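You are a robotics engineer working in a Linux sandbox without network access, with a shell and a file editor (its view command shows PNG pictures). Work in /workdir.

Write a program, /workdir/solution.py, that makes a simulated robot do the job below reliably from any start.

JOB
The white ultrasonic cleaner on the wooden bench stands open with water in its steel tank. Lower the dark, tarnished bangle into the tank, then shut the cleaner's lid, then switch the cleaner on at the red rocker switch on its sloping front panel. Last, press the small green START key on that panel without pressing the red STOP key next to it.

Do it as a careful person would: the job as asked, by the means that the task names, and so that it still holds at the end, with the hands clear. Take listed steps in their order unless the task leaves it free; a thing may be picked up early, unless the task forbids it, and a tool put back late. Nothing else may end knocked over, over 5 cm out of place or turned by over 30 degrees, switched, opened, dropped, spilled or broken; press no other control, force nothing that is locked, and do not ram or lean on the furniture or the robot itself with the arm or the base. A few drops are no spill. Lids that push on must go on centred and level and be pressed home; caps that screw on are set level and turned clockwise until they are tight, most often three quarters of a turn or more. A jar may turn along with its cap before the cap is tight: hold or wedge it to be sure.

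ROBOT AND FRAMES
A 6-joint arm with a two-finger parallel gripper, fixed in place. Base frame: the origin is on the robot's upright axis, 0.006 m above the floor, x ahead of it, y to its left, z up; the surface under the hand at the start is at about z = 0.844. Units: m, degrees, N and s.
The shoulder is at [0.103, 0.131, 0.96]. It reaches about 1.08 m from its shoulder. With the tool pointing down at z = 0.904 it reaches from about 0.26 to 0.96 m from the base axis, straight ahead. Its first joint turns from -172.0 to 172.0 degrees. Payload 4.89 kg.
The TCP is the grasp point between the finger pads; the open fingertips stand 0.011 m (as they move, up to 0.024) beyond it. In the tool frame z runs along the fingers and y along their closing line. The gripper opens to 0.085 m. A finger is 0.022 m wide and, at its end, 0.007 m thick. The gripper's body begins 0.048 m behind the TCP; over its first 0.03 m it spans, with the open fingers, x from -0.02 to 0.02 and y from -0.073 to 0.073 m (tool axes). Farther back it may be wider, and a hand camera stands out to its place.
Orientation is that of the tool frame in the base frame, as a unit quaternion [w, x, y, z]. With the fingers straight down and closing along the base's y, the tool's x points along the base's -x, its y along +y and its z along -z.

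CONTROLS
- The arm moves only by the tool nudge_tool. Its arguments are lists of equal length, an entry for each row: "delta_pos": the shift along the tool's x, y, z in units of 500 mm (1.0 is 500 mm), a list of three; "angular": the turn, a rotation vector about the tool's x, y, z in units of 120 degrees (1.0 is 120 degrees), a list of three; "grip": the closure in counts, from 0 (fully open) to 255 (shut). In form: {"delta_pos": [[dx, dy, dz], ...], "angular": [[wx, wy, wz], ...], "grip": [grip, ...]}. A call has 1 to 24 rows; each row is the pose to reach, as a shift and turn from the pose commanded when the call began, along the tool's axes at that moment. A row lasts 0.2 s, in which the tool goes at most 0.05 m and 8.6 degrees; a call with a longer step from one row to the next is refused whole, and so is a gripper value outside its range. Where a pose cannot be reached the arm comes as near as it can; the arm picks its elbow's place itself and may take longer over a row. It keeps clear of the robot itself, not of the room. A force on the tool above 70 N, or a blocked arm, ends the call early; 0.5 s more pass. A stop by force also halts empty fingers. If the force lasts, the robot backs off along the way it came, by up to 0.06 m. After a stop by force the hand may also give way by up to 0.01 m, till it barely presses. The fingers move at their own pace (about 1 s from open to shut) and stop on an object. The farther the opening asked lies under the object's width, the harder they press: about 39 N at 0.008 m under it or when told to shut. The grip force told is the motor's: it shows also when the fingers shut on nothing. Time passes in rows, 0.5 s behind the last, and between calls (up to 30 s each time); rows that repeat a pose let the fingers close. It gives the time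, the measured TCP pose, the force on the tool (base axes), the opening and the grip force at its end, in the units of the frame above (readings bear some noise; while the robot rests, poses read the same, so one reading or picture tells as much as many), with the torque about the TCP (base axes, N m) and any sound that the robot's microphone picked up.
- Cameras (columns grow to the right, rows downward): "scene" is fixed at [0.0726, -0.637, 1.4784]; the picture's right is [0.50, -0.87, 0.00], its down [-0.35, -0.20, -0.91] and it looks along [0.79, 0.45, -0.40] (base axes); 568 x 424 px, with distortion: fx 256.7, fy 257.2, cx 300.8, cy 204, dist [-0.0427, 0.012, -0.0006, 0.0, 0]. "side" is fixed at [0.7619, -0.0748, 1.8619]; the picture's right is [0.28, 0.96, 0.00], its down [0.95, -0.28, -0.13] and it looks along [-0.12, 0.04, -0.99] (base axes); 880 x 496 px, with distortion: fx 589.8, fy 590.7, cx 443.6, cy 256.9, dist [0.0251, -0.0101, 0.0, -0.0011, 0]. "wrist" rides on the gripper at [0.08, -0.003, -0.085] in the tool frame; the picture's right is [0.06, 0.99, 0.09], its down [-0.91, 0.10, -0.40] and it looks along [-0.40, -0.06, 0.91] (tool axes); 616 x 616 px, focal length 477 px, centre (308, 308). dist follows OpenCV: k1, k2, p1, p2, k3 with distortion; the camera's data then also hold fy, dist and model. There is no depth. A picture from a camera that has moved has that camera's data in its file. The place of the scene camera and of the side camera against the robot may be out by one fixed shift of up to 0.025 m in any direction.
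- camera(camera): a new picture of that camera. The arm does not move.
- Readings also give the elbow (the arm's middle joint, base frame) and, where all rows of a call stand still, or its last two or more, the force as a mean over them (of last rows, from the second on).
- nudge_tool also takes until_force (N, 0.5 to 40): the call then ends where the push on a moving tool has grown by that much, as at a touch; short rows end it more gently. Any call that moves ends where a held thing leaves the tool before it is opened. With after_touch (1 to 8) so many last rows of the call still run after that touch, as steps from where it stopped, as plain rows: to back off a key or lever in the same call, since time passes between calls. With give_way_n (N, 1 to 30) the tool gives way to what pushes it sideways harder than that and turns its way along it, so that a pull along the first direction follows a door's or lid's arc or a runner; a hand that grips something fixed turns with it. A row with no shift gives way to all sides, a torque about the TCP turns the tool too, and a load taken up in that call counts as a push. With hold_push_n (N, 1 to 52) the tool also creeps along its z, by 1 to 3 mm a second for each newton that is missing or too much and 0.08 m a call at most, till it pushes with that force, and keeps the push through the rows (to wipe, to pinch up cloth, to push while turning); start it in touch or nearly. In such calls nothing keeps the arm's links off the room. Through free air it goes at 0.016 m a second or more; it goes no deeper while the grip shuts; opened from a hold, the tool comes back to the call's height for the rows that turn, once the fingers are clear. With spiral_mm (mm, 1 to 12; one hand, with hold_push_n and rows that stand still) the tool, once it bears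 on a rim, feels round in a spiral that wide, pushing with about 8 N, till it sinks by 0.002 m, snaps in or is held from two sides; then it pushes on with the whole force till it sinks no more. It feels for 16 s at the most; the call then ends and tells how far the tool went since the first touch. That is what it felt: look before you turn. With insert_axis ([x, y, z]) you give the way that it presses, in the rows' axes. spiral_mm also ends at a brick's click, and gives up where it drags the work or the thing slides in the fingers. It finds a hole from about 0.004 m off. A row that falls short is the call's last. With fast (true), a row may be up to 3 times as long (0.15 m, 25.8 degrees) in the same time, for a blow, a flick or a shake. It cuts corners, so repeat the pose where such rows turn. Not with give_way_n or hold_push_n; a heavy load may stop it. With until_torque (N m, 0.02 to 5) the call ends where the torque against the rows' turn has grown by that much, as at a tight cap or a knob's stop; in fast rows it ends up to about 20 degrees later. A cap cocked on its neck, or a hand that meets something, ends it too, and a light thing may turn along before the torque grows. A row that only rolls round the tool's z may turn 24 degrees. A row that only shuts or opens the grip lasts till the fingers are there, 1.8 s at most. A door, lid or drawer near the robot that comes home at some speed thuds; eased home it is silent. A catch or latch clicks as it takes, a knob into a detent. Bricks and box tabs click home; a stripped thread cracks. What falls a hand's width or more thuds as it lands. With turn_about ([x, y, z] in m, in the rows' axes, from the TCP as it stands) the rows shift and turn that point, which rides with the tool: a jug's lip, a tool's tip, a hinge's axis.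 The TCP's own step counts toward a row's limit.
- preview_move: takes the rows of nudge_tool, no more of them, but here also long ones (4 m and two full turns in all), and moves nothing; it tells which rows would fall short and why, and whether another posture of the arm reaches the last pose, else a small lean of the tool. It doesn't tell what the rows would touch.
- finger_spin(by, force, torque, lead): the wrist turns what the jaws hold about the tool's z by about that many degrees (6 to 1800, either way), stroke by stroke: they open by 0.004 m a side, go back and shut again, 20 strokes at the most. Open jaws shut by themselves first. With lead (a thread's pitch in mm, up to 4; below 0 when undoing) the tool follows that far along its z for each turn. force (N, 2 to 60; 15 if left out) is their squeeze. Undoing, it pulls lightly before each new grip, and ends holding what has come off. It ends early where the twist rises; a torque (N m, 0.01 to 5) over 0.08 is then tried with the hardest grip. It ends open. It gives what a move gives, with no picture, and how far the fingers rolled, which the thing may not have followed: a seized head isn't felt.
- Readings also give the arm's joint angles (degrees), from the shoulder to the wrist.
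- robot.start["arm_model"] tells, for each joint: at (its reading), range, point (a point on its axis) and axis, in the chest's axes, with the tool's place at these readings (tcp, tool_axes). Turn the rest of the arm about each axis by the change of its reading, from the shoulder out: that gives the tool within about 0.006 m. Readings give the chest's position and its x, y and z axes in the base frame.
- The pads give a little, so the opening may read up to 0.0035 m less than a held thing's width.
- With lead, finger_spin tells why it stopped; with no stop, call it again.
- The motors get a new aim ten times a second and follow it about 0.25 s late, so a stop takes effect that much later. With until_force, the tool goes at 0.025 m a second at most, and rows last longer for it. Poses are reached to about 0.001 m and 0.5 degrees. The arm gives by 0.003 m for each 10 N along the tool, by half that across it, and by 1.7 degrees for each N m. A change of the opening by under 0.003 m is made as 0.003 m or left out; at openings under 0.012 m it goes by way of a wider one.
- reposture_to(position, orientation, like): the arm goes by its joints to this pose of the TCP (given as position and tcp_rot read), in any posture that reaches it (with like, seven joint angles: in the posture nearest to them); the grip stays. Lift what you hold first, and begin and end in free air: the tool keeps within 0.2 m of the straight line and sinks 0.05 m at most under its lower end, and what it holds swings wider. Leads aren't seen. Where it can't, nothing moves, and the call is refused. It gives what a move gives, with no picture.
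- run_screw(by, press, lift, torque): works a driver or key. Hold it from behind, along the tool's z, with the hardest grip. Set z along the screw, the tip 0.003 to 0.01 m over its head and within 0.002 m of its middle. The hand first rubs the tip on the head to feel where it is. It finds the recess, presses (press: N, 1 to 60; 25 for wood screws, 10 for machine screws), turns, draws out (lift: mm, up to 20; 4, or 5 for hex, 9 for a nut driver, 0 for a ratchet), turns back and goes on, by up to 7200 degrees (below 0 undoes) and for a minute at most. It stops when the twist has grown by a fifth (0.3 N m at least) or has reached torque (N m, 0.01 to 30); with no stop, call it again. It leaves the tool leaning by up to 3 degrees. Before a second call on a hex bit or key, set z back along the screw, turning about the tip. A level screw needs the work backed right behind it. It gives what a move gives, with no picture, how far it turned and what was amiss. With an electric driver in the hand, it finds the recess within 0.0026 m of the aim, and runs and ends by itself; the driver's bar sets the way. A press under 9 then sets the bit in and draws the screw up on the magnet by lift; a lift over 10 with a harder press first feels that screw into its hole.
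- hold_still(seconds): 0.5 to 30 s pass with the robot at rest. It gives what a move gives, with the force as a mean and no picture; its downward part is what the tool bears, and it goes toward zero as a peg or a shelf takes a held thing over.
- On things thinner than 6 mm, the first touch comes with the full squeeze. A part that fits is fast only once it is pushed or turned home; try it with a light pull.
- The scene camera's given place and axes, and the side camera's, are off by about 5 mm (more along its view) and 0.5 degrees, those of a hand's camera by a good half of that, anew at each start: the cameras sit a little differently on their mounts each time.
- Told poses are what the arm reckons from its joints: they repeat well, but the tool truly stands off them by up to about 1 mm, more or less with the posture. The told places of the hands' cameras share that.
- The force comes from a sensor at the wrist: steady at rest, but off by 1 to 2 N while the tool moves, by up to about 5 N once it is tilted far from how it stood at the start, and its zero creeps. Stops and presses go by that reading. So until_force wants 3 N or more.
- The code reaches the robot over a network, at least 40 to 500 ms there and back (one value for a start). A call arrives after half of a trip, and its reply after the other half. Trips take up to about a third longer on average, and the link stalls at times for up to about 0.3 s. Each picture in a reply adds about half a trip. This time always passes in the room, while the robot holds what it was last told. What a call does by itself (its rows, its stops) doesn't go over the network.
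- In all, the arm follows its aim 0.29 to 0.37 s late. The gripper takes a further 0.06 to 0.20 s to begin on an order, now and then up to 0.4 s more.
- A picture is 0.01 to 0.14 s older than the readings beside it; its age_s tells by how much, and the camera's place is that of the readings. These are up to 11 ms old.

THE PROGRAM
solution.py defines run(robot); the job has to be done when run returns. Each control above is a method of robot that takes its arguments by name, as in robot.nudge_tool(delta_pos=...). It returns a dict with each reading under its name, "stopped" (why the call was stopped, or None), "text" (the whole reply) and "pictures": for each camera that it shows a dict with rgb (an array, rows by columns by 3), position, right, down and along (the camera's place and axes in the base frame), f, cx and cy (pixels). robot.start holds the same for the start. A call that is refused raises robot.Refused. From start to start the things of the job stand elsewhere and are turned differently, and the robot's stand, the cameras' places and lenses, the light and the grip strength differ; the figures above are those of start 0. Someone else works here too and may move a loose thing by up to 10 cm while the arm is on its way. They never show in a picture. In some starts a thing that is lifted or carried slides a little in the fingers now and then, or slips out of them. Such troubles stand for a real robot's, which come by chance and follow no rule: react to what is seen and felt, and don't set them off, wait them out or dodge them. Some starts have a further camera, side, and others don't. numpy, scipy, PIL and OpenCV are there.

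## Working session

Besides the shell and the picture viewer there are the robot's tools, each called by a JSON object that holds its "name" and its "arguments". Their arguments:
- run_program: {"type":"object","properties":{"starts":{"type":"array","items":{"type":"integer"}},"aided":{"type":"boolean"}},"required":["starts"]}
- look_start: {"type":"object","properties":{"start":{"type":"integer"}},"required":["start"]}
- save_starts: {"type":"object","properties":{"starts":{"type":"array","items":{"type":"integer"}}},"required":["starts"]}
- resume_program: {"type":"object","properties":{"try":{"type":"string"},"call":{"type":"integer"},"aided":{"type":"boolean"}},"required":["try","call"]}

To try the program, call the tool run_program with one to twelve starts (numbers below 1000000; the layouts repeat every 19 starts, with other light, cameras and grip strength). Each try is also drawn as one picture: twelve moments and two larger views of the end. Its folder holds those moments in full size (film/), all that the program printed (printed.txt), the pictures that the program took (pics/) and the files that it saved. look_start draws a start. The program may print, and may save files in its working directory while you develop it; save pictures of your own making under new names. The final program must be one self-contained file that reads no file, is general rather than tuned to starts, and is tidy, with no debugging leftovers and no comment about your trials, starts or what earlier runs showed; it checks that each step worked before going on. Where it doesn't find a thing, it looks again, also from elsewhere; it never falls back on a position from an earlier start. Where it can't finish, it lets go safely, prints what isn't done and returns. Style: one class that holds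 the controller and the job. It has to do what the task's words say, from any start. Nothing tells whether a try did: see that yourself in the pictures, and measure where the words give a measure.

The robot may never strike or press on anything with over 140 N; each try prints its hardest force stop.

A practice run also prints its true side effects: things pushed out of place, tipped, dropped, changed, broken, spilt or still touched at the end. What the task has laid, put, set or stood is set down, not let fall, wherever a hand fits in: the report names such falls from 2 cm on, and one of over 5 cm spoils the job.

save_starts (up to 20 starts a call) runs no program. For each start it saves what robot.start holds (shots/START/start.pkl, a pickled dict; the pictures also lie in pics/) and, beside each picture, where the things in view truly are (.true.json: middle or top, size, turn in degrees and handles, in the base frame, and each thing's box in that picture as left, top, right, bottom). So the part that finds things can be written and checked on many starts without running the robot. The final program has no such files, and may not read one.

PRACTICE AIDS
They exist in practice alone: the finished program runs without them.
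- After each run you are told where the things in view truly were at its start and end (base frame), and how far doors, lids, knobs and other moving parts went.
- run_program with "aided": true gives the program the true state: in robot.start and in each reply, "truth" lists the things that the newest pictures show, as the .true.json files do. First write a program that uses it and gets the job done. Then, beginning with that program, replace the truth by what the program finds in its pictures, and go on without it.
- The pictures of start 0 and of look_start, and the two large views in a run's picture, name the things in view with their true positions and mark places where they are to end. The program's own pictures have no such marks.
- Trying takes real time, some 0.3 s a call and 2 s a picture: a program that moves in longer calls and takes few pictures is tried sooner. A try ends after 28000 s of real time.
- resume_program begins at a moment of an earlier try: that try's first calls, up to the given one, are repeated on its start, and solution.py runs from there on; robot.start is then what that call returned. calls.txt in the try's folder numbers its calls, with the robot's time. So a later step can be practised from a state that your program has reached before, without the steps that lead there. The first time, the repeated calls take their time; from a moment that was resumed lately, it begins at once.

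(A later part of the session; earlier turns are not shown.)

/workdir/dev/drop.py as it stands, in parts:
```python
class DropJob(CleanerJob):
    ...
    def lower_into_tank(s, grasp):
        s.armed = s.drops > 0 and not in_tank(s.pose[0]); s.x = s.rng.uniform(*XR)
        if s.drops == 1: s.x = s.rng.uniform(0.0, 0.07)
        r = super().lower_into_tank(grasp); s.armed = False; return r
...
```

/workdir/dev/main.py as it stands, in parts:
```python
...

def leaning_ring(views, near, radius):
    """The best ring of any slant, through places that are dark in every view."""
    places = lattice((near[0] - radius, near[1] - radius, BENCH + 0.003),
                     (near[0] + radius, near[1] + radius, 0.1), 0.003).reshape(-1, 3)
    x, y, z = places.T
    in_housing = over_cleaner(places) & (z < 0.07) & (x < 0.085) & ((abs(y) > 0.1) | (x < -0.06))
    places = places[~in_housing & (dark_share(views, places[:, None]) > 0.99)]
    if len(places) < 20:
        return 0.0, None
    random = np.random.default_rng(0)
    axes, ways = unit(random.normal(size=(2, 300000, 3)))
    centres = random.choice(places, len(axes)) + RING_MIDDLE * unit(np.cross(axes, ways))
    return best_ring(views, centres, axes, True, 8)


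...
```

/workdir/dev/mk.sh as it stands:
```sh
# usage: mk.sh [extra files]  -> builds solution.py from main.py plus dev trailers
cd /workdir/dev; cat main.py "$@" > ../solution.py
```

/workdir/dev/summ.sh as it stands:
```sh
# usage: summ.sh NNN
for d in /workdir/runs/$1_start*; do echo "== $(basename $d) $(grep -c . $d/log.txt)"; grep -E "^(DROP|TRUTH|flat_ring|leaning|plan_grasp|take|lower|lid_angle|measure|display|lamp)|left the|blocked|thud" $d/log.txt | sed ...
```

{"name": "run_program", "arguments": {"starts": [109,103,100,105], "aided": true}}

```text
start 109: the program ran to its end; ended at 216 s after 92 calls; force stops 0; side effects: none; picture: runs/013_start109/film.png
truly, at the start (base frame, m): bangle middle [0.863, -0.116, 0.866], turned -132.0 degrees; cleaner tank top [0.699, 0.066, 0.891], turned 50.0 degrees; ultrasonic cleaner lid middle [0.627, 0.125, 1.052], turned to 96.3 degrees (shut 0.0, open 100.0); ultrasonic cleaner power switch middle [0.736, -0.084, 0.901], turned to -7.0 degrees (shut -7.0, open 7.0); ultrasonic cleaner start key middle [0.775, -0.059, 0.892], slid to -0.0 (shut 0.0, open 0.003); ultrasonic cleaner stop key middle [0.803, -0.025, 0.892], slid to -0.0 (shut 0.0, open 0.003); foil press lever middle [0.462, -0.349, 1.139], turned to -0.0 degrees (shut 0.0, open 70.0); foil press ram middle [0.499, -0.327, 0.984], slid to -0.0 (shut 0.0, open 0.042); foil press power switch middle [0.559, -0.169, 0.921], turned to -7.0 degrees (shut -7.0, open 7.0); foil press bed middle [0.499, -0.327, 0.892], slid to -0.0 (shut 0.0, open 0.007)
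truly, at the end (base frame, m): bangle middle [0.697, 0.068, 0.9], turned -33.0 degrees; cleaner tank top [0.699, 0.066, 0.891], turned 50.0 degrees; ultrasonic cleaner lid middle [0.698, 0.067, 0.972], turned to -0.0 degrees (shut 0.0, open 100.0); ultrasonic cleaner power switch middle [0.735, -0.084, 0.901], turned to 7.0 degrees (shut -7.0, open 7.0); ultrasonic cleaner start key middle [0.775, -0.059, 0.892], slid to -0.0 (shut 0.0, open 0.003); ultrasonic cleaner stop key middle [0.803, -0.025, 0.892], slid to -0.0 (shut 0.0, open 0.003); ultrasonic cleaner timer dial middle [0.849, 0.046, 0.91], turned to 0.0 degrees (shut 0.0, open 60.0); pricing gun print key middle [0.775, -0.184, 0.904], slid to -0.0 (shut 0.0, open 0.003); pricing gun middle [0.763, -0.204, 0.879], turned 148.0 degrees; foil press power switch middle [0.559, -0.169, 0.921], turned to -7.0 degrees (shut -7.0, open 7.0); jewellery tray middle [0.942, -0.245, 0.865], turned 58.0 degrees; brooch box middle [1.051, 0.03, 0.877], turned 11.0 degrees; water jug middle [1.125, -0.133, 0.932], turned 0.0 degrees; foil press ram middle [0.499, -0.327, 0.984], slid to -0.0 (shut 0.0, open 0.042); brooch box middle [1.165, -0.041, 0.877], turned 50.0 degrees; wallet middle [0.864, -0.414, 0.863], turned -10.0 degrees
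truly, parts that move: ultrasonic cleaner lid turns from 0 (shut) to 100 (open) degrees: 96.3 at the start, -0 to 96.9 on the way, -0 at the end; ultrasonic cleaner power switch turns from -7 (shut) to 7 (open) degrees: -7 at the start, -7 to 7 on the way, 7 at the end; ultrasonic cleaner start key slides from 0 (shut) to 3 (open) mm: -0 at the start, -0 to 2.1 on the way, -0 at the end; ultrasonic cleaner stop key slides from 0 (shut) to 3 (open) mm: -0 at the start, -0 to -0 on the way, -0 at the end; foil press lever turns from 0 (shut) to 70 (open) degrees: -0 at the start, -0 to -0 on the way, -0 at the end; foil press ram slides from 0 (shut) to 42 (open) mm: -0 at the start, -0 to -0 on the way, -0 at the end; foil press power switch turns from -7 (shut) to 7 (open) degrees: -7 at the start, -7 to -7 on the way, -7 at the end; foil press bed slides from 0 (shut) to 7 (open) mm: -0 at the start, -0 to -0 on the way, -0 at the end
Done: the bangle is in the tank, the lid is shut and the cleaner is running.

start 103: the program ran to its end; ended at 163 s after 80 calls; force stops 0; side effects: none; picture: runs/013_start103/film.png
truly, at the start (base frame, m): bangle middle [0.782, -0.123, 0.868], turned 137.0 degrees; cleaner tank top [0.645, 0.066, 0.894], turned 52.0 degrees; ultrasonic cleaner lid middle [0.58, 0.117, 1.055], turned to 88.6 degrees (shut 0.0, open 100.0); ultrasonic cleaner power switch middle [0.685, -0.082, 0.903], turned to -7.0 degrees (shut -7.0, open 7.0); ultrasonic cleaner start key middle [0.724, -0.056, 0.895], slid to -0.0 (shut 0.0, open 0.003); ultrasonic cleaner stop key middle [0.751, -0.022, 0.895], slid to -0.0 (shut 0.0, open 0.003)
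truly, at the end (base frame, m): bangle middle [0.641, 0.068, 0.902], turned 173.0 degrees; cleaner tank top [0.645, 0.066, 0.894], turned 52.0 degrees; ultrasonic cleaner lid middle [0.643, 0.068, 0.974], turned to -0.0 degrees (shut 0.0, open 100.0); ultrasonic cleaner power switch middle [0.685, -0.082, 0.904], turned to 7.0 degrees (shut -7.0, open 7.0); ultrasonic cleaner start key middle [0.724, -0.056, 0.895], slid to -0.0 (shut 0.0, open 0.003); ultrasonic cleaner stop key middle [0.751, -0.022, 0.895], slid to -0.0 (shut 0.0, open 0.003); ultrasonic cleaner timer dial middle [0.795, 0.051, 0.913], turned to 0.0 degrees (shut 0.0, open 60.0); pricing gun print key middle [0.724, -0.222, 0.907], slid to -0.0 (shut 0.0, open 0.003); pricing gun middle [0.703, -0.233, 0.882], turned 118.0 degrees; foil press power switch middle [0.511, -0.172, 0.924], turned to -7.0 degrees (shut -7.0, open 7.0); water jug middle [1.013, -0.113, 0.935], turned 17.0 degrees; brooch box middle [0.984, 0.025, 0.879], turned 37.0 degrees; jewellery tray middle [0.905, -0.305, 0.867], turned 14.0 degrees; foil press ram middle [0.455, -0.331, 0.987], slid to -0.0 (shut 0.0, open 0.042); brooch box middle [1.113, -0.027, 0.879], turned 52.0 degrees; foil press bed middle [0.455, -0.331, 0.895], slid to -0.0 (shut 0.0, open 0.007)
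truly, parts that move: ultrasonic cleaner lid turns from 0 (shut) to 100 (open) degrees: 88.6 at the start, -0 to 97.2 on the way, -0 at the end; ultrasonic cleaner power switch turns from -7 (shut) to 7 (open) degrees: -7 at the start, -7 to 7 on the way, 7 at the end; ultrasonic cleaner start key slides from 0 (shut) to 3 (open) mm: -0 at the start, -0 to 2.1 on the way, -0 at the end; ultrasonic cleaner stop key slides from 0 (shut) to 3 (open) mm: -0 at the start, -0 to -0 on the way, -0 at the end; foil press lever turns from 0 (shut) to 70 (open) degrees: -0 at the start, -0 to -0 on the way, -0 at the end; ultrasonic cleaner timer dial turns from 0 (shut) to 60 (open) degrees: 0 at the start, 0 to 0 on the way, 0 at the end; pricing gun print key slides from 0 (shut) to 3 (open) mm: -0 at the start, -0 to -0 on the way, -0 at the end; foil press power switch turns from -7 (shut) to 7 (open) degrees: -7 at the start, -7 to -7 on the way, -7 at the end
Done: the bangle is in the tank, the lid is shut and the cleaner is running.

start 100: the program ran to its end; ended at 158 s after 80 calls; force stops 0; side effects: none; picture: runs/013_start100/film.png
truly, at the start (base frame, m): bangle middle [0.797, -0.279, 0.856], turned 77.0 degrees; cleaner tank top [0.664, -0.067, 0.881], turned 39.0 degrees; ultrasonic cleaner lid middle [0.611, -0.002, 1.042], turned to 89.2 degrees (shut 0.0, open 100.0); ultrasonic cleaner power switch middle [0.671, -0.221, 0.891], turned to -7.0 degrees (shut -7.0, open 7.0); ultrasonic cleaner start key middle [0.714, -0.204, 0.882], slid to -0.0 (shut 0.0, open 0.003); ultrasonic cleaner stop key middle [0.748, -0.176, 0.882], slid to -0.0 (shut 0.0, open 0.003); foil press lever middle [0.352, -0.428, 1.129],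 turned to -0.0 degrees (shut 0.0, open 70.0); foil press ram middle [0.392, -0.414, 0.974], slid to -0.0 (shut 0.0, open 0.042); foil press power switch middle [0.481, -0.27, 0.911], turned to -7.0 degrees (shut -7.0, open 7.0); foil press bed middle [0.392, -0.414, 0.882], slid to -0.0 (shut 0.0, open 0.007)
truly, at the end (base frame, m): bangle middle [0.662, -0.063, 0.89], turned 88.0 degrees; cleaner tank top [0.664, -0.067, 0.881], turned 39.0 degrees; ultrasonic cleaner lid middle [0.662, -0.065, 0.962], turned to -0.0 degrees (shut 0.0, open 100.0); ultrasonic cleaner power switch middle [0.67, -0.22, 0.891], turned to 7.0 degrees (shut -7.0, open 7.0); ultrasonic cleaner start key middle [0.714, -0.204, 0.882], slid to -0.0 (shut 0.0, open 0.003); ultrasonic cleaner stop key middle [0.748, -0.176, 0.882], slid to -0.0 (shut 0.0, open 0.003); ultrasonic cleaner timer dial middle [0.806, -0.115, 0.9], turned to 0.0 degrees (shut 0.0, open 60.0); pricing gun print key middle [0.708, -0.384, 0.894], slid to -0.0 (shut 0.0, open 0.003); pricing gun middle [0.685, -0.388, 0.869], turned 100.0 degrees; foil press power switch middle [0.481, -0.27, 0.911], turned to -7.0 degrees (shut -7.0, open 7.0); water jug middle [0.987, -0.339, 0.922], turned 37.0 degrees; brooch box middle [1.014, -0.187, 0.867], turned 22.0 degrees; jewellery tray middle [0.875, -0.473, 0.855], turned -12.0 degrees; foil press ram middle [0.392, -0.414, 0.974], slid to -0.0 (shut 0.0, open 0.042); wallet middle [0.671, -0.566, 0.853], turned -18.0 degrees; brooch box middle [1.105, -0.272, 0.867], turned 20.0 degrees
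truly, parts that move: ultrasonic cleaner lid turns from 0 (shut) to 100 (open) degrees: 89.2 at the start, -0 to 97.9 on the way, -0 at the end; ultrasonic cleaner power switch turns from -7 (shut) to 7 (open) degrees: -7 at the start, -7 to 7 on the way, 7 at the end; ultrasonic cleaner start key slides from 0 (shut) to 3 (open) mm: -0 at the start, -0 to 2.1 on the way, -0 at the end; ultrasonic cleaner stop key slides from 0 (shut) to 3 (open) mm: -0 at the start, -0 to -0 on the way, -0 at the end; foil press lever turns from 0 (shut) to 70 (open) degrees: -0 at the start, -0 to -0 on the way, -0 at the end; foil press ram slides from 0 (shut) to 42 (open) mm: -0 at the start, -0 to -0 on the way, -0 at the end; foil press power switch turns from -7 (shut) to 7 (open) degrees: -7 at the start, -7 to -7 on the way, -7 at the end; foil press bed slides from 0 (shut) to 7 (open) mm: -0 at the start, -0 to -0 on the way, -0 at the end
Done: the bangle is in the tank, the lid is shut and the cleaner is running.

start 105: the program ran to its end; ended at 146 s after 80 calls; force stops 0; side effects: none; picture: runs/013_start105/film.png
truly, at the start (base frame, m): bangle middle [0.779, -0.146, 0.849], turned -73.0 degrees; cleaner tank top [0.653, 0.034, 0.874], turned 50.0 degrees; ultrasonic cleaner lid middle [0.587, 0.089, 1.036], turned to 91.2 degrees (shut 0.0, open 100.0); ultrasonic cleaner power switch middle [0.689, -0.116, 0.884], turned to -7.0 degrees (shut -7.0, open 7.0); ultrasonic cleaner start key middle [0.728, -0.091, 0.875], slid to -0.0 (shut 0.0, open 0.003); ultrasonic cleaner stop key middle [0.756, -0.058, 0.875], slid to -0.0 (shut 0.0, open 0.003); foil press lever middle [0.415, -0.38, 1.123], turned to -0.0 degrees (shut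 0.0, open 70.0); foil press power switch middle [0.512, -0.2, 0.905], turned to -7.0 degrees (shut -7.0, open 7.0); foil press ram middle [0.452, -0.358, 0.968], slid to -0.0 (shut 0.0, open 0.042)
truly, at the end (base frame, m): bangle middle [0.65, 0.037, 0.883], turned -63.0 degrees; cleaner tank top [0.653, 0.034, 0.874], turned 50.0 degrees; ultrasonic cleaner lid middle [0.652, 0.035, 0.955], turned to -0.0 degrees (shut 0.0, open 100.0); ultrasonic cleaner power switch middle [0.689, -0.116, 0.885], turned to 7.0 degrees (shut -7.0, open 7.0); ultrasonic cleaner start key middle [0.728, -0.091, 0.875], slid to -0.0 (shut 0.0, open 0.003); ultrasonic cleaner stop key middle [0.756, -0.058, 0.875], slid to -0.0 (shut 0.0, open 0.003); ultrasonic cleaner timer dial middle [0.802, 0.013, 0.894], turned to 0.0 degrees (shut 0.0, open 60.0); pricing gun print key middle [0.724, -0.302, 0.888], slid to -0.0 (shut 0.0, open 0.003); water jug middle [1.01, -0.128, 0.915], turned -3.0 degrees; pricing gun middle [0.702, -0.307, 0.863], turned 102.0 degrees; foil press power switch middle [0.512, -0.2, 0.905], turned to -7.0 degrees (shut -7.0, open 7.0); jewellery tray middle [0.868, -0.306, 0.848], turned 65.0 degrees; brooch box middle [1.022, -0.008, 0.86], turned 44.0 degrees; foil press ram middle [0.452, -0.358, 0.968], slid to -0.0 (shut 0.0, open 0.042); brooch box middle [1.118, -0.074, 0.86], turned 50.0 degrees; wallet middle [0.751, -0.456, 0.846], turned -11.0 degrees
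truly, parts that move: ultrasonic cleaner lid turns from 0 (shut) to 100 (open) degrees: 91.2 at the start, -0 to 97.6 on the way, -0 at the end; ultrasonic cleaner power switch turns from -7 (shut) to 7 (open) degrees: -7 at the start, -7 to 7 on the way, 7 at the end; ultrasonic cleaner start key slides from 0 (shut) to 3 (open) mm: -0 at the start, -0 to 2.1 on the way, -0 at the end; ultrasonic cleaner stop key slides from 0 (shut) to 3 (open) mm: -0 at the start, -0 to -0 on the way, -0 at the end; foil press lever turns from 0 (shut) to 70 (open) degrees: -0 at the start, -0 to -0 on the way, -0 at the end; foil press power switch turns from -7 (shut) to 7 (open) degrees: -7 at the start, -7 to -7 on the way, -7 at the end; foil press ram slides from 0 (shut) to 42 (open) mm: -0 at the start, -0 to -0 on the way, -0 at the end; ultrasonic cleaner timer dial turns from 0 (shut) to 60 (open) degrees: 0 at the start, 0 to 0 on the way, 0 at the end
Done: the bangle is in the tank, the lid is shut and the cleaner is running.
```

```bash
cd /workdir && sh dev/summ.sh 013 | cut -c1-700; cd dev && sed -i 's/if s.drops == 1: s.x/if s.drops == 1 and TANK: s.x/' drop.py && cat > far.py <<'EOF'
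SEED = 7; XR = (0.10, 0.20); TANK = False
EOF
echo "TANK = True" >> drop.py; sh mk.sh trace.py drop.py far.py && cd .. && python3 -c "import solution" && echo ok
```

```text
== 013_start100 78
meas True;
  DROP lid pushed to 45;lid_angle 45.750;lid_angle 98.000;flat_ring (0.899,([ 0.2487 -0.0295 -0.0255]));(h=-10 tilt=0 cost=-0.49);take True;low True;flat_ring (0.996,([-0.0046 0.0007 0.009 ]));lid_angle 0.500;disp False;disp True;lamp_is_lit True;
== 013_start103 78
meas True;
  DROP lid pushed to 62;lid_angle 62.000;lid_angle 97.250;flat_ring (0.940,([ 0.2249 -0.0652 -0.0255]));(h=-30 tilt=0 cost=-0.49);take True;low True;flat_ring (0.995,([-0.0037 -0.0004 0.009 ]));lid_angle 0.000;disp False;disp True;lamp_is_lit True;
== 013_start105 78
meas True;
  DROP lid pushed to 80;lid_angle 78.750;lid_angle 97.500;flat_ring (0.948,([ 0.2125 -0.0576 -0.0255]));(h=-10 tilt=0 cost=-0.49);take True;low True;flat_ring (0.997,([-0.0041 0.0005 0.009 ]));lid_angle 0.000;disp False;disp True;lamp_is_lit True;
== 013_start109 90
meas True;
  DROP lid pushed to 62;lid_angle 61.750;lid_angle 96.750;flat_ring (0.915,([ 0.2422 -0.0362 -0.0255]));(h=-130 tilt=0 cost=-0.49);take False;flat_ring (0.939,([ 0.2657 0.062 -0.0255]));flat_ring (0.926,([ 0.2667 0.0615 -0.0255]));(h=-100 tilt=6 cost=-0.39);take True;low True;flat_ring (0.997,([-0.0029 0.0017 0.009 ]));lid_angle 0.250;disp False;disp True;lamp_is_lit True;
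ok
```

{"name": "run_program", "arguments": {"starts": [1,6,10,13,16,18], "aided": true}}

```text
start 1: the program ran to its end; ended at 285 s after 188 calls; force stops 0; side effects: none; picture: runs/014_start1/film.png
truly, at the start (base frame, m): bangle middle [0.88, -0.16, 0.853], turned 169.0 degrees; cleaner tank top [0.705, 0.048, 0.879], turned 50.0 degrees; ultrasonic cleaner lid middle [0.642, 0.101, 1.04], turned to 88.6 degrees (shut 0.0, open 100.0); ultrasonic cleaner power switch middle [0.741, -0.101, 0.888], turned to -7.0 degrees (shut -7.0, open 7.0); ultrasonic cleaner start key middle [0.78, -0.077, 0.88], slid to -0.0 (shut 0.0, open 0.003); ultrasonic cleaner stop key middle [0.808, -0.043, 0.88], slid to -0.0 (shut 0.0, open 0.003); foil press lever middle [0.468, -0.366, 1.127], turned to -0.0 degrees (shut 0.0, open 70.0); foil press ram middle [0.504, -0.344, 0.972], slid to -0.0 (shut 0.0, open 0.042); foil press power switch middle [0.565, -0.186, 0.909], turned to -7.0 degrees (shut -7.0, open 7.0)
truly, at the end (base frame, m): bangle middle [0.702, 0.05, 0.887], turned -142.0 degrees; cleaner tank top [0.705, 0.048, 0.879], turned 50.0 degrees; ultrasonic cleaner lid middle [0.642, 0.101, 1.04], turned to 88.6 degrees (shut 0.0, open 100.0); ultrasonic cleaner power switch middle [0.741, -0.101, 0.888], turned to -7.0 degrees (shut -7.0, open 7.0); ultrasonic cleaner start key middle [0.78, -0.077, 0.88], slid to -0.0 (shut 0.0, open 0.003); ultrasonic cleaner stop key middle [0.808, -0.043, 0.88], slid to -0.0 (shut 0.0, open 0.003); ultrasonic cleaner timer dial middle [0.854, 0.028, 0.898], turned to 0.0 degrees (shut 0.0, open 60.0); foil press power switch middle [0.565, -0.186, 0.909], turned to -7.0 degrees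 (shut -7.0, open 7.0); pricing gun print key middle [0.785, -0.224, 0.892], slid to -0.0 (shut 0.0, open 0.003); pricing gun middle [0.762, -0.223, 0.867], turned 87.0 degrees
truly, parts that move: ultrasonic cleaner lid turns from 0 (shut) to 100 (open) degrees: 88.6 at the start, 88.6 to 88.6 on the way, 88.6 at the end; ultrasonic cleaner power switch turns from -7 (shut) to 7 (open) degrees: -7 at the start, -7 to -7 on the way, -7 at the end; ultrasonic cleaner start key slides from 0 (shut) to 3 (open) mm: -0 at the start, -0 to -0 on the way, -0 at the end; ultrasonic cleaner stop key slides from 0 (shut) to 3 (open) mm: -0 at the start, -0 to -0 on the way, -0 at the end; foil press lever turns from 0 (shut) to 70 (open) degrees: -0 at the start, -0 to -0 on the way, -0 at the end; foil press ram slides from 0 (shut) to 42 (open) mm: -0 at the start, -0 to -0 on the way, -0 at the end; foil press power switch turns from -7 (shut) to 7 (open) degrees: -7 at the start, -7 to -7 on the way, -7 at the end; ultrasonic cleaner timer dial turns from 0 (shut) to 60 (open) degrees: 0 at the start, 0 to 0 on the way, 0 at the end
Stopped: test over, loaded.
Not done: shut the lid, switch the cleaner on, press START.

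start 6: the program ran to its end; ended at 397 s after 213 calls; force stops 0; side effects: dull gold bangle was dropped, not set down; picture: runs/014_start6/film.png
truly, at the start (base frame, m): bangle middle [0.735, -0.308, 0.855], turned -154.0 degrees; cleaner tank top [0.633, -0.075, 0.88], turned 40.0 degrees; ultrasonic cleaner lid middle [0.57, 0.001, 1.04], turned to 100.0 degrees (shut 0.0, open 100.0); ultrasonic cleaner power switch middle [0.642, -0.229, 0.89], turned to -7.0 degrees (shut -7.0, open 7.0); ultrasonic cleaner start key middle [0.685, -0.211, 0.881], slid to -0.0 (shut 0.0, open 0.003); ultrasonic cleaner stop key middle [0.719, -0.183, 0.881], slid to -0.0 (shut 0.0, open 0.003); foil press lever middle [0.326, -0.44, 1.128], turned to -0.0 degrees (shut 0.0, open 70.0); foil press ram middle [0.366, -0.425, 0.973], slid to -0.0 (shut 0.0, open 0.042); foil press power switch middle [0.453, -0.28, 0.91], turned to -7.0 degrees (shut -7.0, open 7.0); foil press bed middle [0.366, -0.425, 0.881], slid to -0.0 (shut 0.0, open 0.007)
truly, at the end (base frame, m): bangle middle [1.006, -0.233, 0.855], turned -84.0 degrees; cleaner tank top [0.633, -0.075, 0.88], turned 40.0 degrees; ultrasonic cleaner lid middle [0.57, 0.001, 1.04], turned to 100.0 degrees (shut 0.0, open 100.0); ultrasonic cleaner power switch middle [0.642, -0.229, 0.89], turned to -7.0 degrees (shut -7.0, open 7.0); ultrasonic cleaner start key middle [0.685, -0.211, 0.881], slid to -0.0 (shut 0.0, open 0.003); ultrasonic cleaner stop key middle [0.719, -0.183, 0.881], slid to -0.0 (shut 0.0, open 0.003); water jug middle [0.945, -0.327, 0.921], turned -31.0 degrees; brooch box middle [0.969, -0.159, 0.866], turned 54.0 degrees; ultrasonic cleaner timer dial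 middle [0.777, -0.121, 0.899], turned to 0.0 degrees (shut 0.0, open 60.0); brooch box middle [1.075, -0.265, 0.866], turned 43.0 degrees; thin poly bag middle [1.115, -0.136, 0.846], its own corners [[1.123, -0.247, 0.846], [1.223, -0.163, 0.846], [1.107, -0.025, 0.846], [1.007, -0.109, 0.846]], 100% lying open; jewellery tray middle [0.795, -0.47, 0.854], turned 18.0 degrees; pricing gun print key middle [0.613, -0.397, 0.893], slid to -0.0 (shut 0.0, open 0.003); thick mailing bag middle [1.238, -0.033, 0.846], its own corners [[1.246, -0.144, 0.846], [1.345, -0.06, 0.846], [1.23, 0.078, 0.846], [1.13, -0.006, 0.846]], 100% lying open; bag sealer arm middle [0.891, 0.198, 0.935], turned to -0.0 degrees (shut 0.0, open 16.0)
truly, parts that move: ultrasonic cleaner lid turns from 0 (shut) to 100 (open) degrees: 100 at the start, 100 to 100 on the way, 100 at the end; ultrasonic cleaner power switch turns from -7 (shut) to 7 (open) degrees: -7 at the start, -7 to -7 on the way, -7 at the end; ultrasonic cleaner start key slides from 0 (shut) to 3 (open) mm: -0 at the start, -0 to -0 on the way, -0 at the end; ultrasonic cleaner stop key slides from 0 (shut) to 3 (open) mm: -0 at the start, -0 to -0 on the way, -0 at the end; foil press lever turns from 0 (shut) to 70 (open) degrees: -0 at the start, -0 to -0 on the way, -0 at the end; foil press ram slides from 0 (shut) to 42 (open) mm: -0 at the start, -0 to -0 on the way, -0 at the end; foil press power switch turns from -7 (shut) to 7 (open) degrees: -7 at the start, -7 to -7 on the way, -7 at the end; foil press bed slides from 0 (shut) to 7 (open) mm: -0 at the start, -0 to -0 on the way, -0 at the end
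Stopped: the bangle could not be carried into the tank.
Not done: lower the bangle into the tank, shut the lid, switch the cleaner on, press START.

start 10: the program ran to its end; ended at 296 s after 187 calls; force stops 0; side effects: none; picture: runs/014_start10/film.png
truly, at the start (base frame, m): bangle middle [0.779, -0.146, 0.849], turned -73.0 degrees; cleaner tank top [0.653, 0.034, 0.874], turned 50.0 degrees; ultrasonic cleaner lid middle [0.587, 0.089, 1.036], turned to 91.2 degrees (shut 0.0, open 100.0); ultrasonic cleaner power switch middle [0.689, -0.116, 0.884], turned to -7.0 degrees (shut -7.0, open 7.0); ultrasonic cleaner start key middle [0.728, -0.091, 0.875], slid to -0.0 (shut 0.0, open 0.003); ultrasonic cleaner stop key middle [0.756, -0.058, 0.875], slid to -0.0 (shut 0.0, open 0.003); foil press lever middle [0.415, -0.38, 1.123], turned to -0.0 degrees (shut 0.0, open 70.0); foil press ram middle [0.452, -0.358, 0.968], slid to -0.0 (shut 0.0, open 0.042); foil press bed middle [0.452, -0.358, 0.875], slid to -0.0 (shut 0.0, open 0.007); foil press power switch middle [0.512, -0.2, 0.905], turned to -7.0 degrees (shut -7.0, open 7.0); snap press lever middle [0.204, -0.633, 1.114], turned to -0.0 degrees (shut 0.0, open 70.0)
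truly, at the end (base frame, m): bangle middle [0.65, 0.036, 0.883], turned 159.0 degrees; cleaner tank top [0.653, 0.034, 0.874], turned 50.0 degrees; ultrasonic cleaner lid middle [0.587, 0.089, 1.036], turned to 91.2 degrees (shut 0.0, open 100.0); ultrasonic cleaner power switch middle [0.689, -0.116, 0.884], turned to -7.0 degrees (shut -7.0, open 7.0); ultrasonic cleaner start key middle [0.728, -0.091, 0.875], slid to -0.0 (shut 0.0, open 0.003); ultrasonic cleaner stop key middle [0.756, -0.058, 0.875], slid to -0.0 (shut 0.0, open 0.003); ultrasonic cleaner timer dial middle [0.802, 0.013, 0.894], turned to 0.0 degrees (shut 0.0, open 60.0); foil press power switch middle [0.512, -0.2, 0.905], turned to -7.0 degrees (shut -7.0, open 7.0)
truly, parts that move: ultrasonic cleaner lid turns from 0 (shut) to 100 (open) degrees: 91.2 at the start, 91.2 to 91.2 on the way, 91.2 at the end; ultrasonic cleaner power switch turns from -7 (shut) to 7 (open) degrees: -7 at the start, -7 to -7 on the way, -7 at the end; ultrasonic cleaner start key slides from 0 (shut) to 3 (open) mm: -0 at the start, -0 to -0 on the way, -0 at the end; ultrasonic cleaner stop key slides from 0 (shut) to 3 (open) mm: -0 at the start, -0 to -0 on the way, -0 at the end; foil press lever turns from 0 (shut) to 70 (open) degrees: -0 at the start, -0 to -0 on the way, -0 at the end; foil press ram slides from 0 (shut) to 42 (open) mm: -0 at the start, -0 to -0 on the way, -0 at the end; foil press bed slides from 0 (shut) to 7 (open) mm: -0 at the start, -0 to -0 on the way, -0 at the end; foil press power switch turns from -7 (shut) to 7 (open) degrees: -7 at the start, -7 to -7 on the way, -7 at the end
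Stopped: test over, loaded.
Not done: shut the lid, switch the cleaner on, press START.

start 13: the program ran to its end; ended at 438 s after 224 calls; force stops 0; side effects: none; picture: runs/014_start13/film.png
truly, at the start (base frame, m): bangle middle [0.737, -0.285, 0.855], turned -131.0 degrees; cleaner tank top [0.658, -0.073, 0.88], turned 40.0 degrees; ultrasonic cleaner lid middle [0.602, -0.008, 1.041], turned to 90.6 degrees (shut 0.0, open 100.0); ultrasonic cleaner power switch middle [0.668, -0.226, 0.89], turned to -7.0 degrees (shut -7.0, open 7.0); ultrasonic cleaner start key middle [0.71, -0.209, 0.881], slid to -0.0 (shut 0.0, open 0.003); ultrasonic cleaner stop key middle [0.744, -0.18, 0.881], slid to -0.0 (shut 0.0, open 0.003); foil press lever middle [0.353, -0.44, 1.128], turned to -0.0 degrees (shut 0.0, open 70.0); foil press ram middle [0.393, -0.425, 0.973], slid to -0.0 (shut 0.0, open 0.042); foil press power switch middle [0.479, -0.28, 0.91], turned to -7.0 degrees (shut -7.0, open 7.0); foil press bed middle [0.393, -0.425, 0.881], slid to -0.0 (shut 0.0, open 0.007)
truly, at the end (base frame, m): bangle middle [0.655, -0.07, 0.889], turned -21.0 degrees; cleaner tank top [0.658, -0.073, 0.88], turned 40.0 degrees; ultrasonic cleaner lid middle [0.602, -0.008, 1.041], turned to 90.6 degrees (shut 0.0, open 100.0); ultrasonic cleaner power switch middle [0.668, -0.226, 0.89], turned to -7.0 degrees (shut -7.0, open 7.0); ultrasonic cleaner start key middle [0.71, -0.209, 0.881], slid to -0.0 (shut 0.0, open 0.003); ultrasonic cleaner stop key middle [0.744, -0.18, 0.881], slid to -0.0 (shut 0.0, open 0.003); ultrasonic cleaner timer dial middle [0.801, -0.118, 0.899], turned to 0.0 degrees (shut 0.0, open 60.0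); foil press power switch middle [0.479, -0.28, 0.91], turned to -7.0 degrees (shut -7.0, open 7.0)
truly, parts that move: ultrasonic cleaner lid turns from 0 (shut) to 100 (open) degrees: 90.6 at the start, 90.6 to 90.6 on the way, 90.6 at the end; ultrasonic cleaner power switch turns from -7 (shut) to 7 (open) degrees: -7 at the start, -7 to -6.9 on the way, -7 at the end; ultrasonic cleaner start key slides from 0 (shut) to 3 (open) mm: -0 at the start, -0 to -0 on the way, -0 at the end; ultrasonic cleaner stop key slides from 0 (shut) to 3 (open) mm: -0 at the start, -0 to -0 on the way, -0 at the end; foil press lever turns from 0 (shut) to 70 (open) degrees: -0 at the start, -0 to -0 on the way, -0 at the end; foil press ram slides from 0 (shut) to 42 (open) mm: -0 at the start, -0 to -0 on the way, -0 at the end; foil press power switch turns from -7 (shut) to 7 (open) degrees: -7 at the start, -7 to -7 on the way, -7 at the end; foil press bed slides from 0 (shut) to 7 (open) mm: -0 at the start, -0 to -0 on the way, -0 at the end
Stopped: test over, loaded.
Not done: shut the lid, switch the cleaner on, press START.

start 16: the program ran to its end; ended at 281 s after 189 calls; force stops 0; side effects: none; picture: runs/014_start16/film.png
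truly, at the start (base frame, m): bangle middle [0.837, -0.218, 0.867], turned -162.0 degrees; cleaner tank top [0.731, -0.018, 0.892], turned 44.0 degrees; ultrasonic cleaner lid middle [0.673, 0.043, 1.054], turned to 89.5 degrees (shut 0.0, open 100.0); ultrasonic cleaner power switch middle [0.75, -0.17, 0.902], turned to -7.0 degrees (shut -7.0, open 7.0); ultrasonic cleaner start key middle [0.792, -0.15, 0.893], slid to -0.0 (shut 0.0, open 0.003); ultrasonic cleaner stop key middle [0.824, -0.12, 0.893], slid to -0.0 (shut 0.0, open 0.003); foil press lever middle [0.449, -0.402, 1.14], turned to -0.0 degrees (shut 0.0, open 70.0); snap press lever middle [0.211, -0.63, 1.132], turned to -0.0 degrees (shut 0.0, open 70.0); foil press ram middle [0.487, -0.384, 0.985], slid to -0.0 (shut 0.0, open 0.042); snap press ram middle [0.249, -0.613, 0.983], slid to -0.0 (shut 0.0, open 0.042)
truly, at the end (base frame, m): 
truly, parts that move: ultrasonic cleaner lid turns from 0 (shut) to 100 (open) degrees: 89.5 at the start, 89.5 to 89.5 on the way, 89.5 at the end; ultrasonic cleaner power switch turns from -7 (shut) to 7 (open) degrees: -7 at the start, -7 to -7 on the way, -7 at the end; ultrasonic cleaner start key slides from 0 (shut) to 3 (open) mm: -0 at the start, -0 to -0 on the way, -0 at the end; ultrasonic cleaner stop key slides from 0 (shut) to 3 (open) mm: -0 at the start, -0 to -0 on the way, -0 at the end; foil press lever turns from 0 (shut) to 70 (open) degrees: -0 at the start, -0 to -0 on the way, -0 at the end; snap press lever turns from 0 (shut) to 70 (open) degrees: -0 at the start, -0 to -0 on the way, -0 at the end; foil press ram slides from 0 (shut) to 42 (open) mm: -0 at the start, -0 to -0 on the way, -0 at the end; snap press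 ram slides from 0 (shut) to 42 (open) mm: -0 at the start, -0 to -0 on the way, -0 at the end
Stopped: test over, loaded.
Not done: shut the lid, switch the cleaner on, press START.

start 18: the program ran to its end; ended at 351 s after 189 calls; force stops 0; side effects: none; picture: runs/014_start18/film.png
truly, at the start (base frame, m): bangle middle [0.836, -0.112, 0.859], turned 27.0 degrees; cleaner tank top [0.701, 0.055, 0.884], turned 51.0 degrees; ultrasonic cleaner lid middle [0.633, 0.11, 1.046], turned to 91.6 degrees (shut 0.0, open 100.0); ultrasonic cleaner power switch middle [0.741, -0.093, 0.894], turned to -7.0 degrees (shut -7.0, open 7.0); ultrasonic cleaner start key middle [0.779, -0.068, 0.885], slid to -0.0 (shut 0.0, open 0.003); ultrasonic cleaner stop key middle [0.806, -0.033, 0.885], slid to -0.0 (shut 0.0, open 0.003); foil press lever middle [0.473, -0.363, 1.132], turned to -0.0 degrees (shut 0.0, open 70.0); snap press lever middle [0.268, -0.622, 1.124], turned to -0.0 degrees (shut 0.0, open 70.0); foil press ram middle [0.509, -0.341, 0.977], slid to -0.0 (shut 0.0, open 0.042); foil press bed middle [0.509, -0.341, 0.885], slid to -0.0 (shut 0.0, open 0.007)
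truly, at the end (base frame, m): bangle middle [0.697, 0.058, 0.893], turned 33.0 degrees; cleaner tank top [0.701, 0.055, 0.884], turned 51.0 degrees; ultrasonic cleaner lid middle [0.633, 0.11, 1.046], turned to 91.6 degrees (shut 0.0, open 100.0); ultrasonic cleaner power switch middle [0.741, -0.093, 0.894], turned to -7.0 degrees (shut -7.0, open 7.0); ultrasonic cleaner start key middle [0.779, -0.068, 0.885], slid to -0.0 (shut 0.0, open 0.003); ultrasonic cleaner stop key middle [0.806, -0.033, 0.885], slid to -0.0 (shut 0.0, open 0.003); ultrasonic cleaner timer dial middle [0.851, 0.039, 0.903], turned to 0.0 degrees (shut 0.0, open 60.0); foil press power switch middle [0.566, -0.182, 0.915], turned to -7.0 degrees (shut -7.0, open 7.0)
truly, parts that move: ultrasonic cleaner lid turns from 0 (shut) to 100 (open) degrees: 91.6 at the start, 91.6 to 91.6 on the way, 91.6 at the end; ultrasonic cleaner power switch turns from -7 (shut) to 7 (open) degrees: -7 at the start, -7 to -7 on the way, -7 at the end; ultrasonic cleaner start key slides from 0 (shut) to 3 (open) mm: -0 at the start, -0 to -0 on the way, -0 at the end; ultrasonic cleaner stop key slides from 0 (shut) to 3 (open) mm: -0 at the start, -0 to -0 on the way, -0 at the end; foil press lever turns from 0 (shut) to 70 (open) degrees: -0 at the start, -0 to -0 on the way, -0 at the end; snap press lever turns from 0 (shut) to 70 (open) degrees: -0 at the start, -0 to -0 on the way, -0 at the end; foil press ram slides from 0 (shut) to 42 (open) mm: -0 at the start, -0 to -0 on the way, -0 at the end; foil press bed slides from 0 (shut) to 7 (open) mm: -0 at the start, -0 to -0 on the way, -0 at the end
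Stopped: test over, loaded.
Not done: shut the lid, switch the cleaner on, press START.
```

```bash
cd /workdir && sh dev/summ.sh 014 | sed -E 's/TRUTH [^;]*;//g; s/flat_ring/F/g; s/leaning_ring/L/g; s/ -0.0255//g' | cut -c1-420
```

```text
== 014_start1 219
meas True;lid_angle 88.500;F (0.854,([ 0.268 -0.0481]));(h=-90 tilt=0 cost=-0.49);take True;
  DROP at [ 0.1553 -0.028 0.125 ];low False;F (0.638,([ 0.2932 -0.082]));F (0.780,([ 0.2936 -0.0822]));L (0.751,([ 0.2936 -0.0822 -0.0286],[-0.0937 -0.0559 0.994 ]));F (0.872,([ 0.2939 -0.0821]));(h=-90 tilt=0 cost=-0.49);take True; . t=85.1 n=1 [ 0.1568 -0.044 0.1243] w=0.0852 gf=0 q6=-145 el=55 ['heard: thud'];
  DROP at [ 0.1567 -0.044 0.125 ];low False;F (0.554,([ 0.2753 -0.0955]));F (0.409,([ 0.2793 -0.0993]));L (0.867,([ 0.2732 -0.0945 -0.0151],[0.1614 0.2918 0.9428]));F (0.637,([ 0.2723 -0.0943]));F (0.345,([ 0.2734 -0.0937]));L (0.904,([ 0.2726 -0.0952 -0.0152],[0.0928 0.2252 0.9699]));(h=-89 tilt=14 cost=-0.49);take True; . t=128.4 n=1 [ 0.1881 -0.066 0.1252] w=0.0852 gf=0 q6=-142 el=55 ['heard: thud'];
  DROP at [ 0.1878 -0.0661 0.125 ];low False;F (0.839,([ 0.2433 -0.0669]));(h=-60 tilt=0 cost=-0.49);take True;
  DROP at [ 0.1139 -0.0315 0.125 ];low False;F (0.190,([ 0.2471 -0.1594]));F (0.188,([-0.0625 0.1586]));L (0.931,([ 0.1702 -0.0421 -0.0077],[ 0.6137 -0.004 0.7895]));(h=0 tilt=26 off=[0. 0. 0.0179] cost=0.54);take True;
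  DROP at [ 0.1253 -0.0413 0.125 ];low False;F (0.787,([ 0.2442 -0.0386]));F (0.779,([ 0.2438 -0.0385]));L (0.791,([ 0.2441 -0.0385 -0.0266],[ 0.001 -0.0231 0.9997]));F (0.879,([ 0.2445 -0.0385]));(h=-140 tilt=0 cost=-0.49);take True; . t=232.4 n=1 [ 0.1826 -0.0289 0.1249] w=0.0848 gf=0 q6=-139 el=51 ['heard: thud'];
  DROP at [ 0.1829 -0.0288 0.125 ];low False;F (0.848,([ 0.2289 -0.0242]));(h=-150 tilt=0 cost=-0.49);take True;low True;F (0.995,([-0.0038 -0.0001 0.009 ]));
== 014_start10 214
meas True;lid_angle 91.000;F (0.963,([ 0.2123 -0.0575]));(h=-10 tilt=0 cost=-0.49);take True;
  DROP at [ 0.1707 -0.0462 0.125 ];low False;F (0.252,([ 0.2834 -0.2084]));F (0.187,([ 0.3395 -0.0657]));L (0.655,([ 0.2098 -0.0883 -0.0012],[0.9409 0.3385 0.0103]));(h=23 tilt=22 cost=2.18);take True;
  DROP at [ 0.1005 -0.0459 0.125 ];low False;F (0.890,([ 0.2752 0.1127]));F (0.902,([ 0.2758 0.1128]));(h=-140 tilt=18 off=[0. 0. 0.0129] cost=0.09);take True; . t=137.4 n=1 [0.1779 0.065 0.1605] w=0.0852 gf=0 q6=-136 el=46 ['heard: thud'];
  DROP at [0.1775 0.0656 0.16 ];low False;F (0.847,([ 0.2442 0.0236]));F (0.933,([ 0.2451 0.0235]));(h=-20 tilt=0 cost=-0.49);take True;
  DROP at [0.1065 0.01 0.125 ];low False;F (0.786,([ 0.2561 0.0321]));F (0.935,([ 0.2566 0.0319]));(h=-110 tilt=0 cost=-0.49);take True;
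  DROP at [0.1342 0.0167 0.125 ];low False;F (0.805,([ 0.2617 0.0102]));F (0.901,([ 0.2617 0.0105]));L (0.856,([ 0.2617 0.0104 -0.026 ],[ 0.011 -0.0186 0.9998]));F (0.926,([ 0.2623 0.0102]));(h=-10 tilt=0 cost=-0.49);take True;
  DROP at [0.1946 0.0073 0.125 ];low False;F (0.595,([ 0.1868 0.0115]));F (0.336,([ 0.1894 0.0098]));L (0.934,([ 0.1885 0.0102 -0.0124],[ 0.3879 -0.0036 0.9217]));(h=0 tilt=23 cost=-0.49);take True;low True;F (0.997,([-0.0036 0.0004 0.009 ]));
== 014_start13 257
meas True;lid_angle 90.500;F (0.936,([ 0.2136 -0.0777]));(h=-10 tilt=0 cost=-0.49);take False;F (0.770,([ 0.227 -0.167]));F (0.826,([ 0.2275 -0.1674]));(h=150 tilt=6 cost=-0.39);take True;
  DROP at [ 0.1111 -0.082 0.125 ];low False;F (0.590,([ 0.2865 -0.1062]));F (0.613,([ 0.2863 -0.104]));L (0.510,([ 0.029 -0.1155 0.0403],[ 0.1032 -0.9947 0.0028]));F (0.858,([ 0.2884 -0.105]));(h=-170 tilt=0 off=[ 0. -0.0325 0.0168] cost=1.01);take True; . t=150.2 n=1 [ 0.1977 -0.0567 0.1248] w=0.0229 gf=0 q6=-145 el=61 ['heard: thud'];
  DROP at [ 0.1979 -0.0557 0.125 ];low False;F (0.719,([ 0.2302 -0.157]));F (0.825,([ 0.2309 -0.1574]));(h=-10 tilt=0 cost=-0.49);take True;
  DROP at [ 0.1682 -0.1148 0.125 ];low False;F (0.778,([ 0.2358 -0.1509]));F (0.838,([ 0.2364 -0.151]));(h=140 tilt=6 cost=-0.39);take True; . t=247.7 n=1 [ 0.1885 -0.1183 0.125 ] w=0.0851 gf=0 q6=-146 el=72 ['heard: thud'];
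  DROP at [ 0.188 -0.1184 0.125 ];low False;F (0.863,([ 0.2731 -0.0949]));F (0.890,([ 0.2739 -0.0947]));(h=-20 tilt=12 off=[0. 0. 0.0129] cost=0.19);take True;
  DROP at [ 0.1657 -0.0574 0.125 ];low False;F (0.272,([ 0.3703 -0.1194]));F (0.394,([ 0.3509 -0.0679]));L (0.442,([0.0794 0.0121 0.0487],[-0.9261 0.0129 0.3771]));F (0.575,([ 0.3711 -0.1213]));F (0.489,([ 0.3726 -0.1256]));L (0.709,([ 0.3681 -0.1193 -0.0142],[0.135 0.0001 0.9908]));F (0.547,([ 0.3679 -0.1172]));F (0.404,([ 0.3692 -0.1187]));L (0.660,([ 0.3691 -0.1198 -0.0158],[ 0.143 -0.0436 0.9888]));(h=-90 tilt=9 
  DROP at [ 0.1016 -0.0512 0.125 ];low False;F (0.743,([ 0.2353 -0.0338]));F (0.909,([ 0.2358 -0.0336]));L (0.830,([ 0.2359 -0.0339 -0.026 ],[ 0.0312 -0.0305 0.999 ]));F (0.892,([ 0.2361 -0.0335]));(h=-10 tilt=0 cost=-0.49);take True;low True;F (0.996,([-0.0037 0.0002 0.009 ]));
== 014_start16 217
meas True;lid_angle 89.500;F (0.943,([ 0.2185 -0.0627]));(h=-10 tilt=0 cost=-0.49);take True;
  DROP at [ 0.146 -0.0418 0.125 ];low False;F (0.724,([ 0.3062 -0.0534]));F (0.857,([ 0.3058 -0.0534]));L (0.805,([ 0.3054 -0.054 -0.0252],[-0.0384 -0.0899 0.9952]));F (0.861,([ 0.3065 -0.0533]));(h=170 tilt=6 cost=-0.39);take True;
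  DROP at [ 0.1304 -0.0321 0.125 ];low False;F (0.804,([ 0.2539 -0.0262]));F (0.861,([ 0.254 -0.0261]));L (0.840,([ 0.254 -0.0262 -0.0278],[-0.0473 -0.1193 0.9917]));F (0.904,([ 0.2548 -0.0266]));(h=-10 tilt=0 cost=-0.49);take True;
  DROP at [ 0.1708 -0.0178 0.125 ];low False;F (0.276,([ 0.3705 -0.1053]));F (0.234,([ 0.3711 -0.1027]));L (0.935,([ 0.1724 -0.0178 -0.0075],[ 0.5885 -0.0052 0.8085]));(h=-125 tilt=31 off=[0. 0. 0.0179] cost=0.44);take True;
  DROP at [ 0.1823 -0.0493 0.1108];low False;F (0.890,([ 0.191 -0.1762]));F (0.958,([ 0.1918 -0.1763]));(h=-10 tilt=6 cost=-0.39);take True;
  DROP at [ 0.1685 -0.1507 0.125 ];low False;F (0.930,([ 0.2011 -0.1751]));(h=120 tilt=6 cost=-0.39);take True;
  DROP at [ 0.1611 -0.1375 0.125 ];low False;F (0.851,([ 0.2445 -0.1521]));F (0.889,([ 0.2451 -0.1524]));(h=-40 tilt=0 cost=-0.49);take True;low True;F (0.997,([-0.0033 -0.0009 0.009 ]));
== 014_start18 218
meas True;lid_angle 91.500;F (0.925,([ 0.2103 -0.0474]));(h=-10 tilt=0 cost=-0.49);take True;
  DROP at [ 0.1363 -0.031 0.125 ];low False;F (0.340,([ 0.3231 -0.0674]));F (0.731,([ 0.3215 -0.0666]));L (0.503,([ 0.0287 -0.115 0.0418],[-0.0457 0.9989 0.0032]));F (0.877,([ 0.3227 -0.0685]));(h=-40 tilt=0 cost=-0.49);take True; . t=108.4 n=1 [ 0.1426 -0.0368 0.1252] w=0.0851 gf=0 q6=-147 el=55 ['heard: thud'];
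  DROP at [ 0.1424 -0.0361 0.125 ];low False;F (0.672,([ 0.2793 -0.1145]));F (0.944,([ 0.2794 -0.1154]));(h=-10 tilt=0 cost=-0.49);take True;
  DROP at [ 0.1911 -0.0793 0.125 ];low False;F (0.893,([ 0.2463 -0.0808]));(h=-10 tilt=0 cost=-0.49);take True;
  DROP at [ 0.1551 -0.0505 0.125 ];low False;F (0.802,([ 0.2679 -0.0407]));F (0.903,([ 0.2684 -0.0413]));(h=-20 tilt=0 cost=-0.49);take True; . t=226.7 n=1 [ 0.1491 -0.0237 0.1245] w=0.0851 gf=0 q6=-146 el=54 ['heard: thud'];
  DROP at [ 0.15 -0.0229 0.125 ];low False;F (0.731,([ 0.3063 -0.0209]));F (0.905,([ 0.3064 -0.0215]));(h=-150 tilt=6 cost=-0.39);take True;
  DROP at [ 0.1021 -0.0125 0.125 ];low False;F (0.622,([ 0.2613 -0.011]));F (0.817,([ 0.2612 -0.0103]));L (0.792,([ 0.2615 -0.011 -0.0269],[-0.0202 -0.081 0.9965]));F (0.914,([ 0.2619 -0.011]));(h=-30 tilt=0 cost=-0.49);take True;low True;F (0.994,([-0.0051 -0.0002 0.009 ]));
== 014_start6 244
meas True;lid_angle 100.000;F (0.910,([ 0.2445 -0.0717]));(h=-10 tilt=0 cost=-0.49);take True; . t=52.3 n=1 [ 0.1949 -0.057 0.1252] w=0.0852 gf=0 q6=-155 el=69 ['heard: thud'];
  DROP at [ 0.1944 -0.0566 0.125 ];low False;F (0.897,([ 0.2307 -0.0259]));(h=-10 tilt=0 cost=-0.49);take True; . t=84.7 n=1 [ 0.1249 -0.0143 0.1244] w=0.0852 gf=0 q6=-153 el=74 ['heard: click, thud'];
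  DROP at [ 0.1254 -0.0141 0.125 ];low False;F (0.751,([ 0.2025 -0.0096]));F (0.859,([ 0.2016 -0.0091]));L (0.805,([ 0.2024 -0.0096 -0.0295],[-0.0139 -0.0143 0.9998]));F (0.807,([ 0.2037 -0.0099]));F (0.871,([ 0.201 -0.0089]));L (0.856,([ 0.203 -0.0096 -0.03 ],[ 0.0843 -0.0176 0.9963]));(h=0 tilt=0 cost=-0.49);take True;
  DROP at [ 0.1769 -0.0082 0.125 ];low False;F (0.885,([ 0.2099 -0.0085]));(h=-170 tilt=0 cost=-0.49);take True;
  DROP at [ 0.0988 -0.004 0.125 ];low False;F (0.913,([ 0.2588 0.0362]));F (0.920,([ 0.259 0.0361]));(h=-150 tilt=0 cost=-0.49);take True;
  DROP at [0.1257 0.0175 0.125 ];low False;F (0.214,([ 0.3147 0.1419]));F (0.121,([-0.0726 0.1489]));L (0.506,([ 0.07 0.0436 -0.0035],[-0.9989 -0.0033 0.0465]));F (0.259,([ 0.3595 -0.176]));F (0.254,([ 0.3593 -0.1767]));L (0.378,([ 0.3691 -0.0849 -0.0499],[ 0.9017 -0.3719 0.2206]));F (0.294,([ 0.2458 -0.2167]));F (0.249,([ 0.2422 -0.2153]));L (0.545,([ 0.0696 0.0461 -0.0026],[-0.9976 0.0271 0.0641]));F (0.190,([-0.19
```

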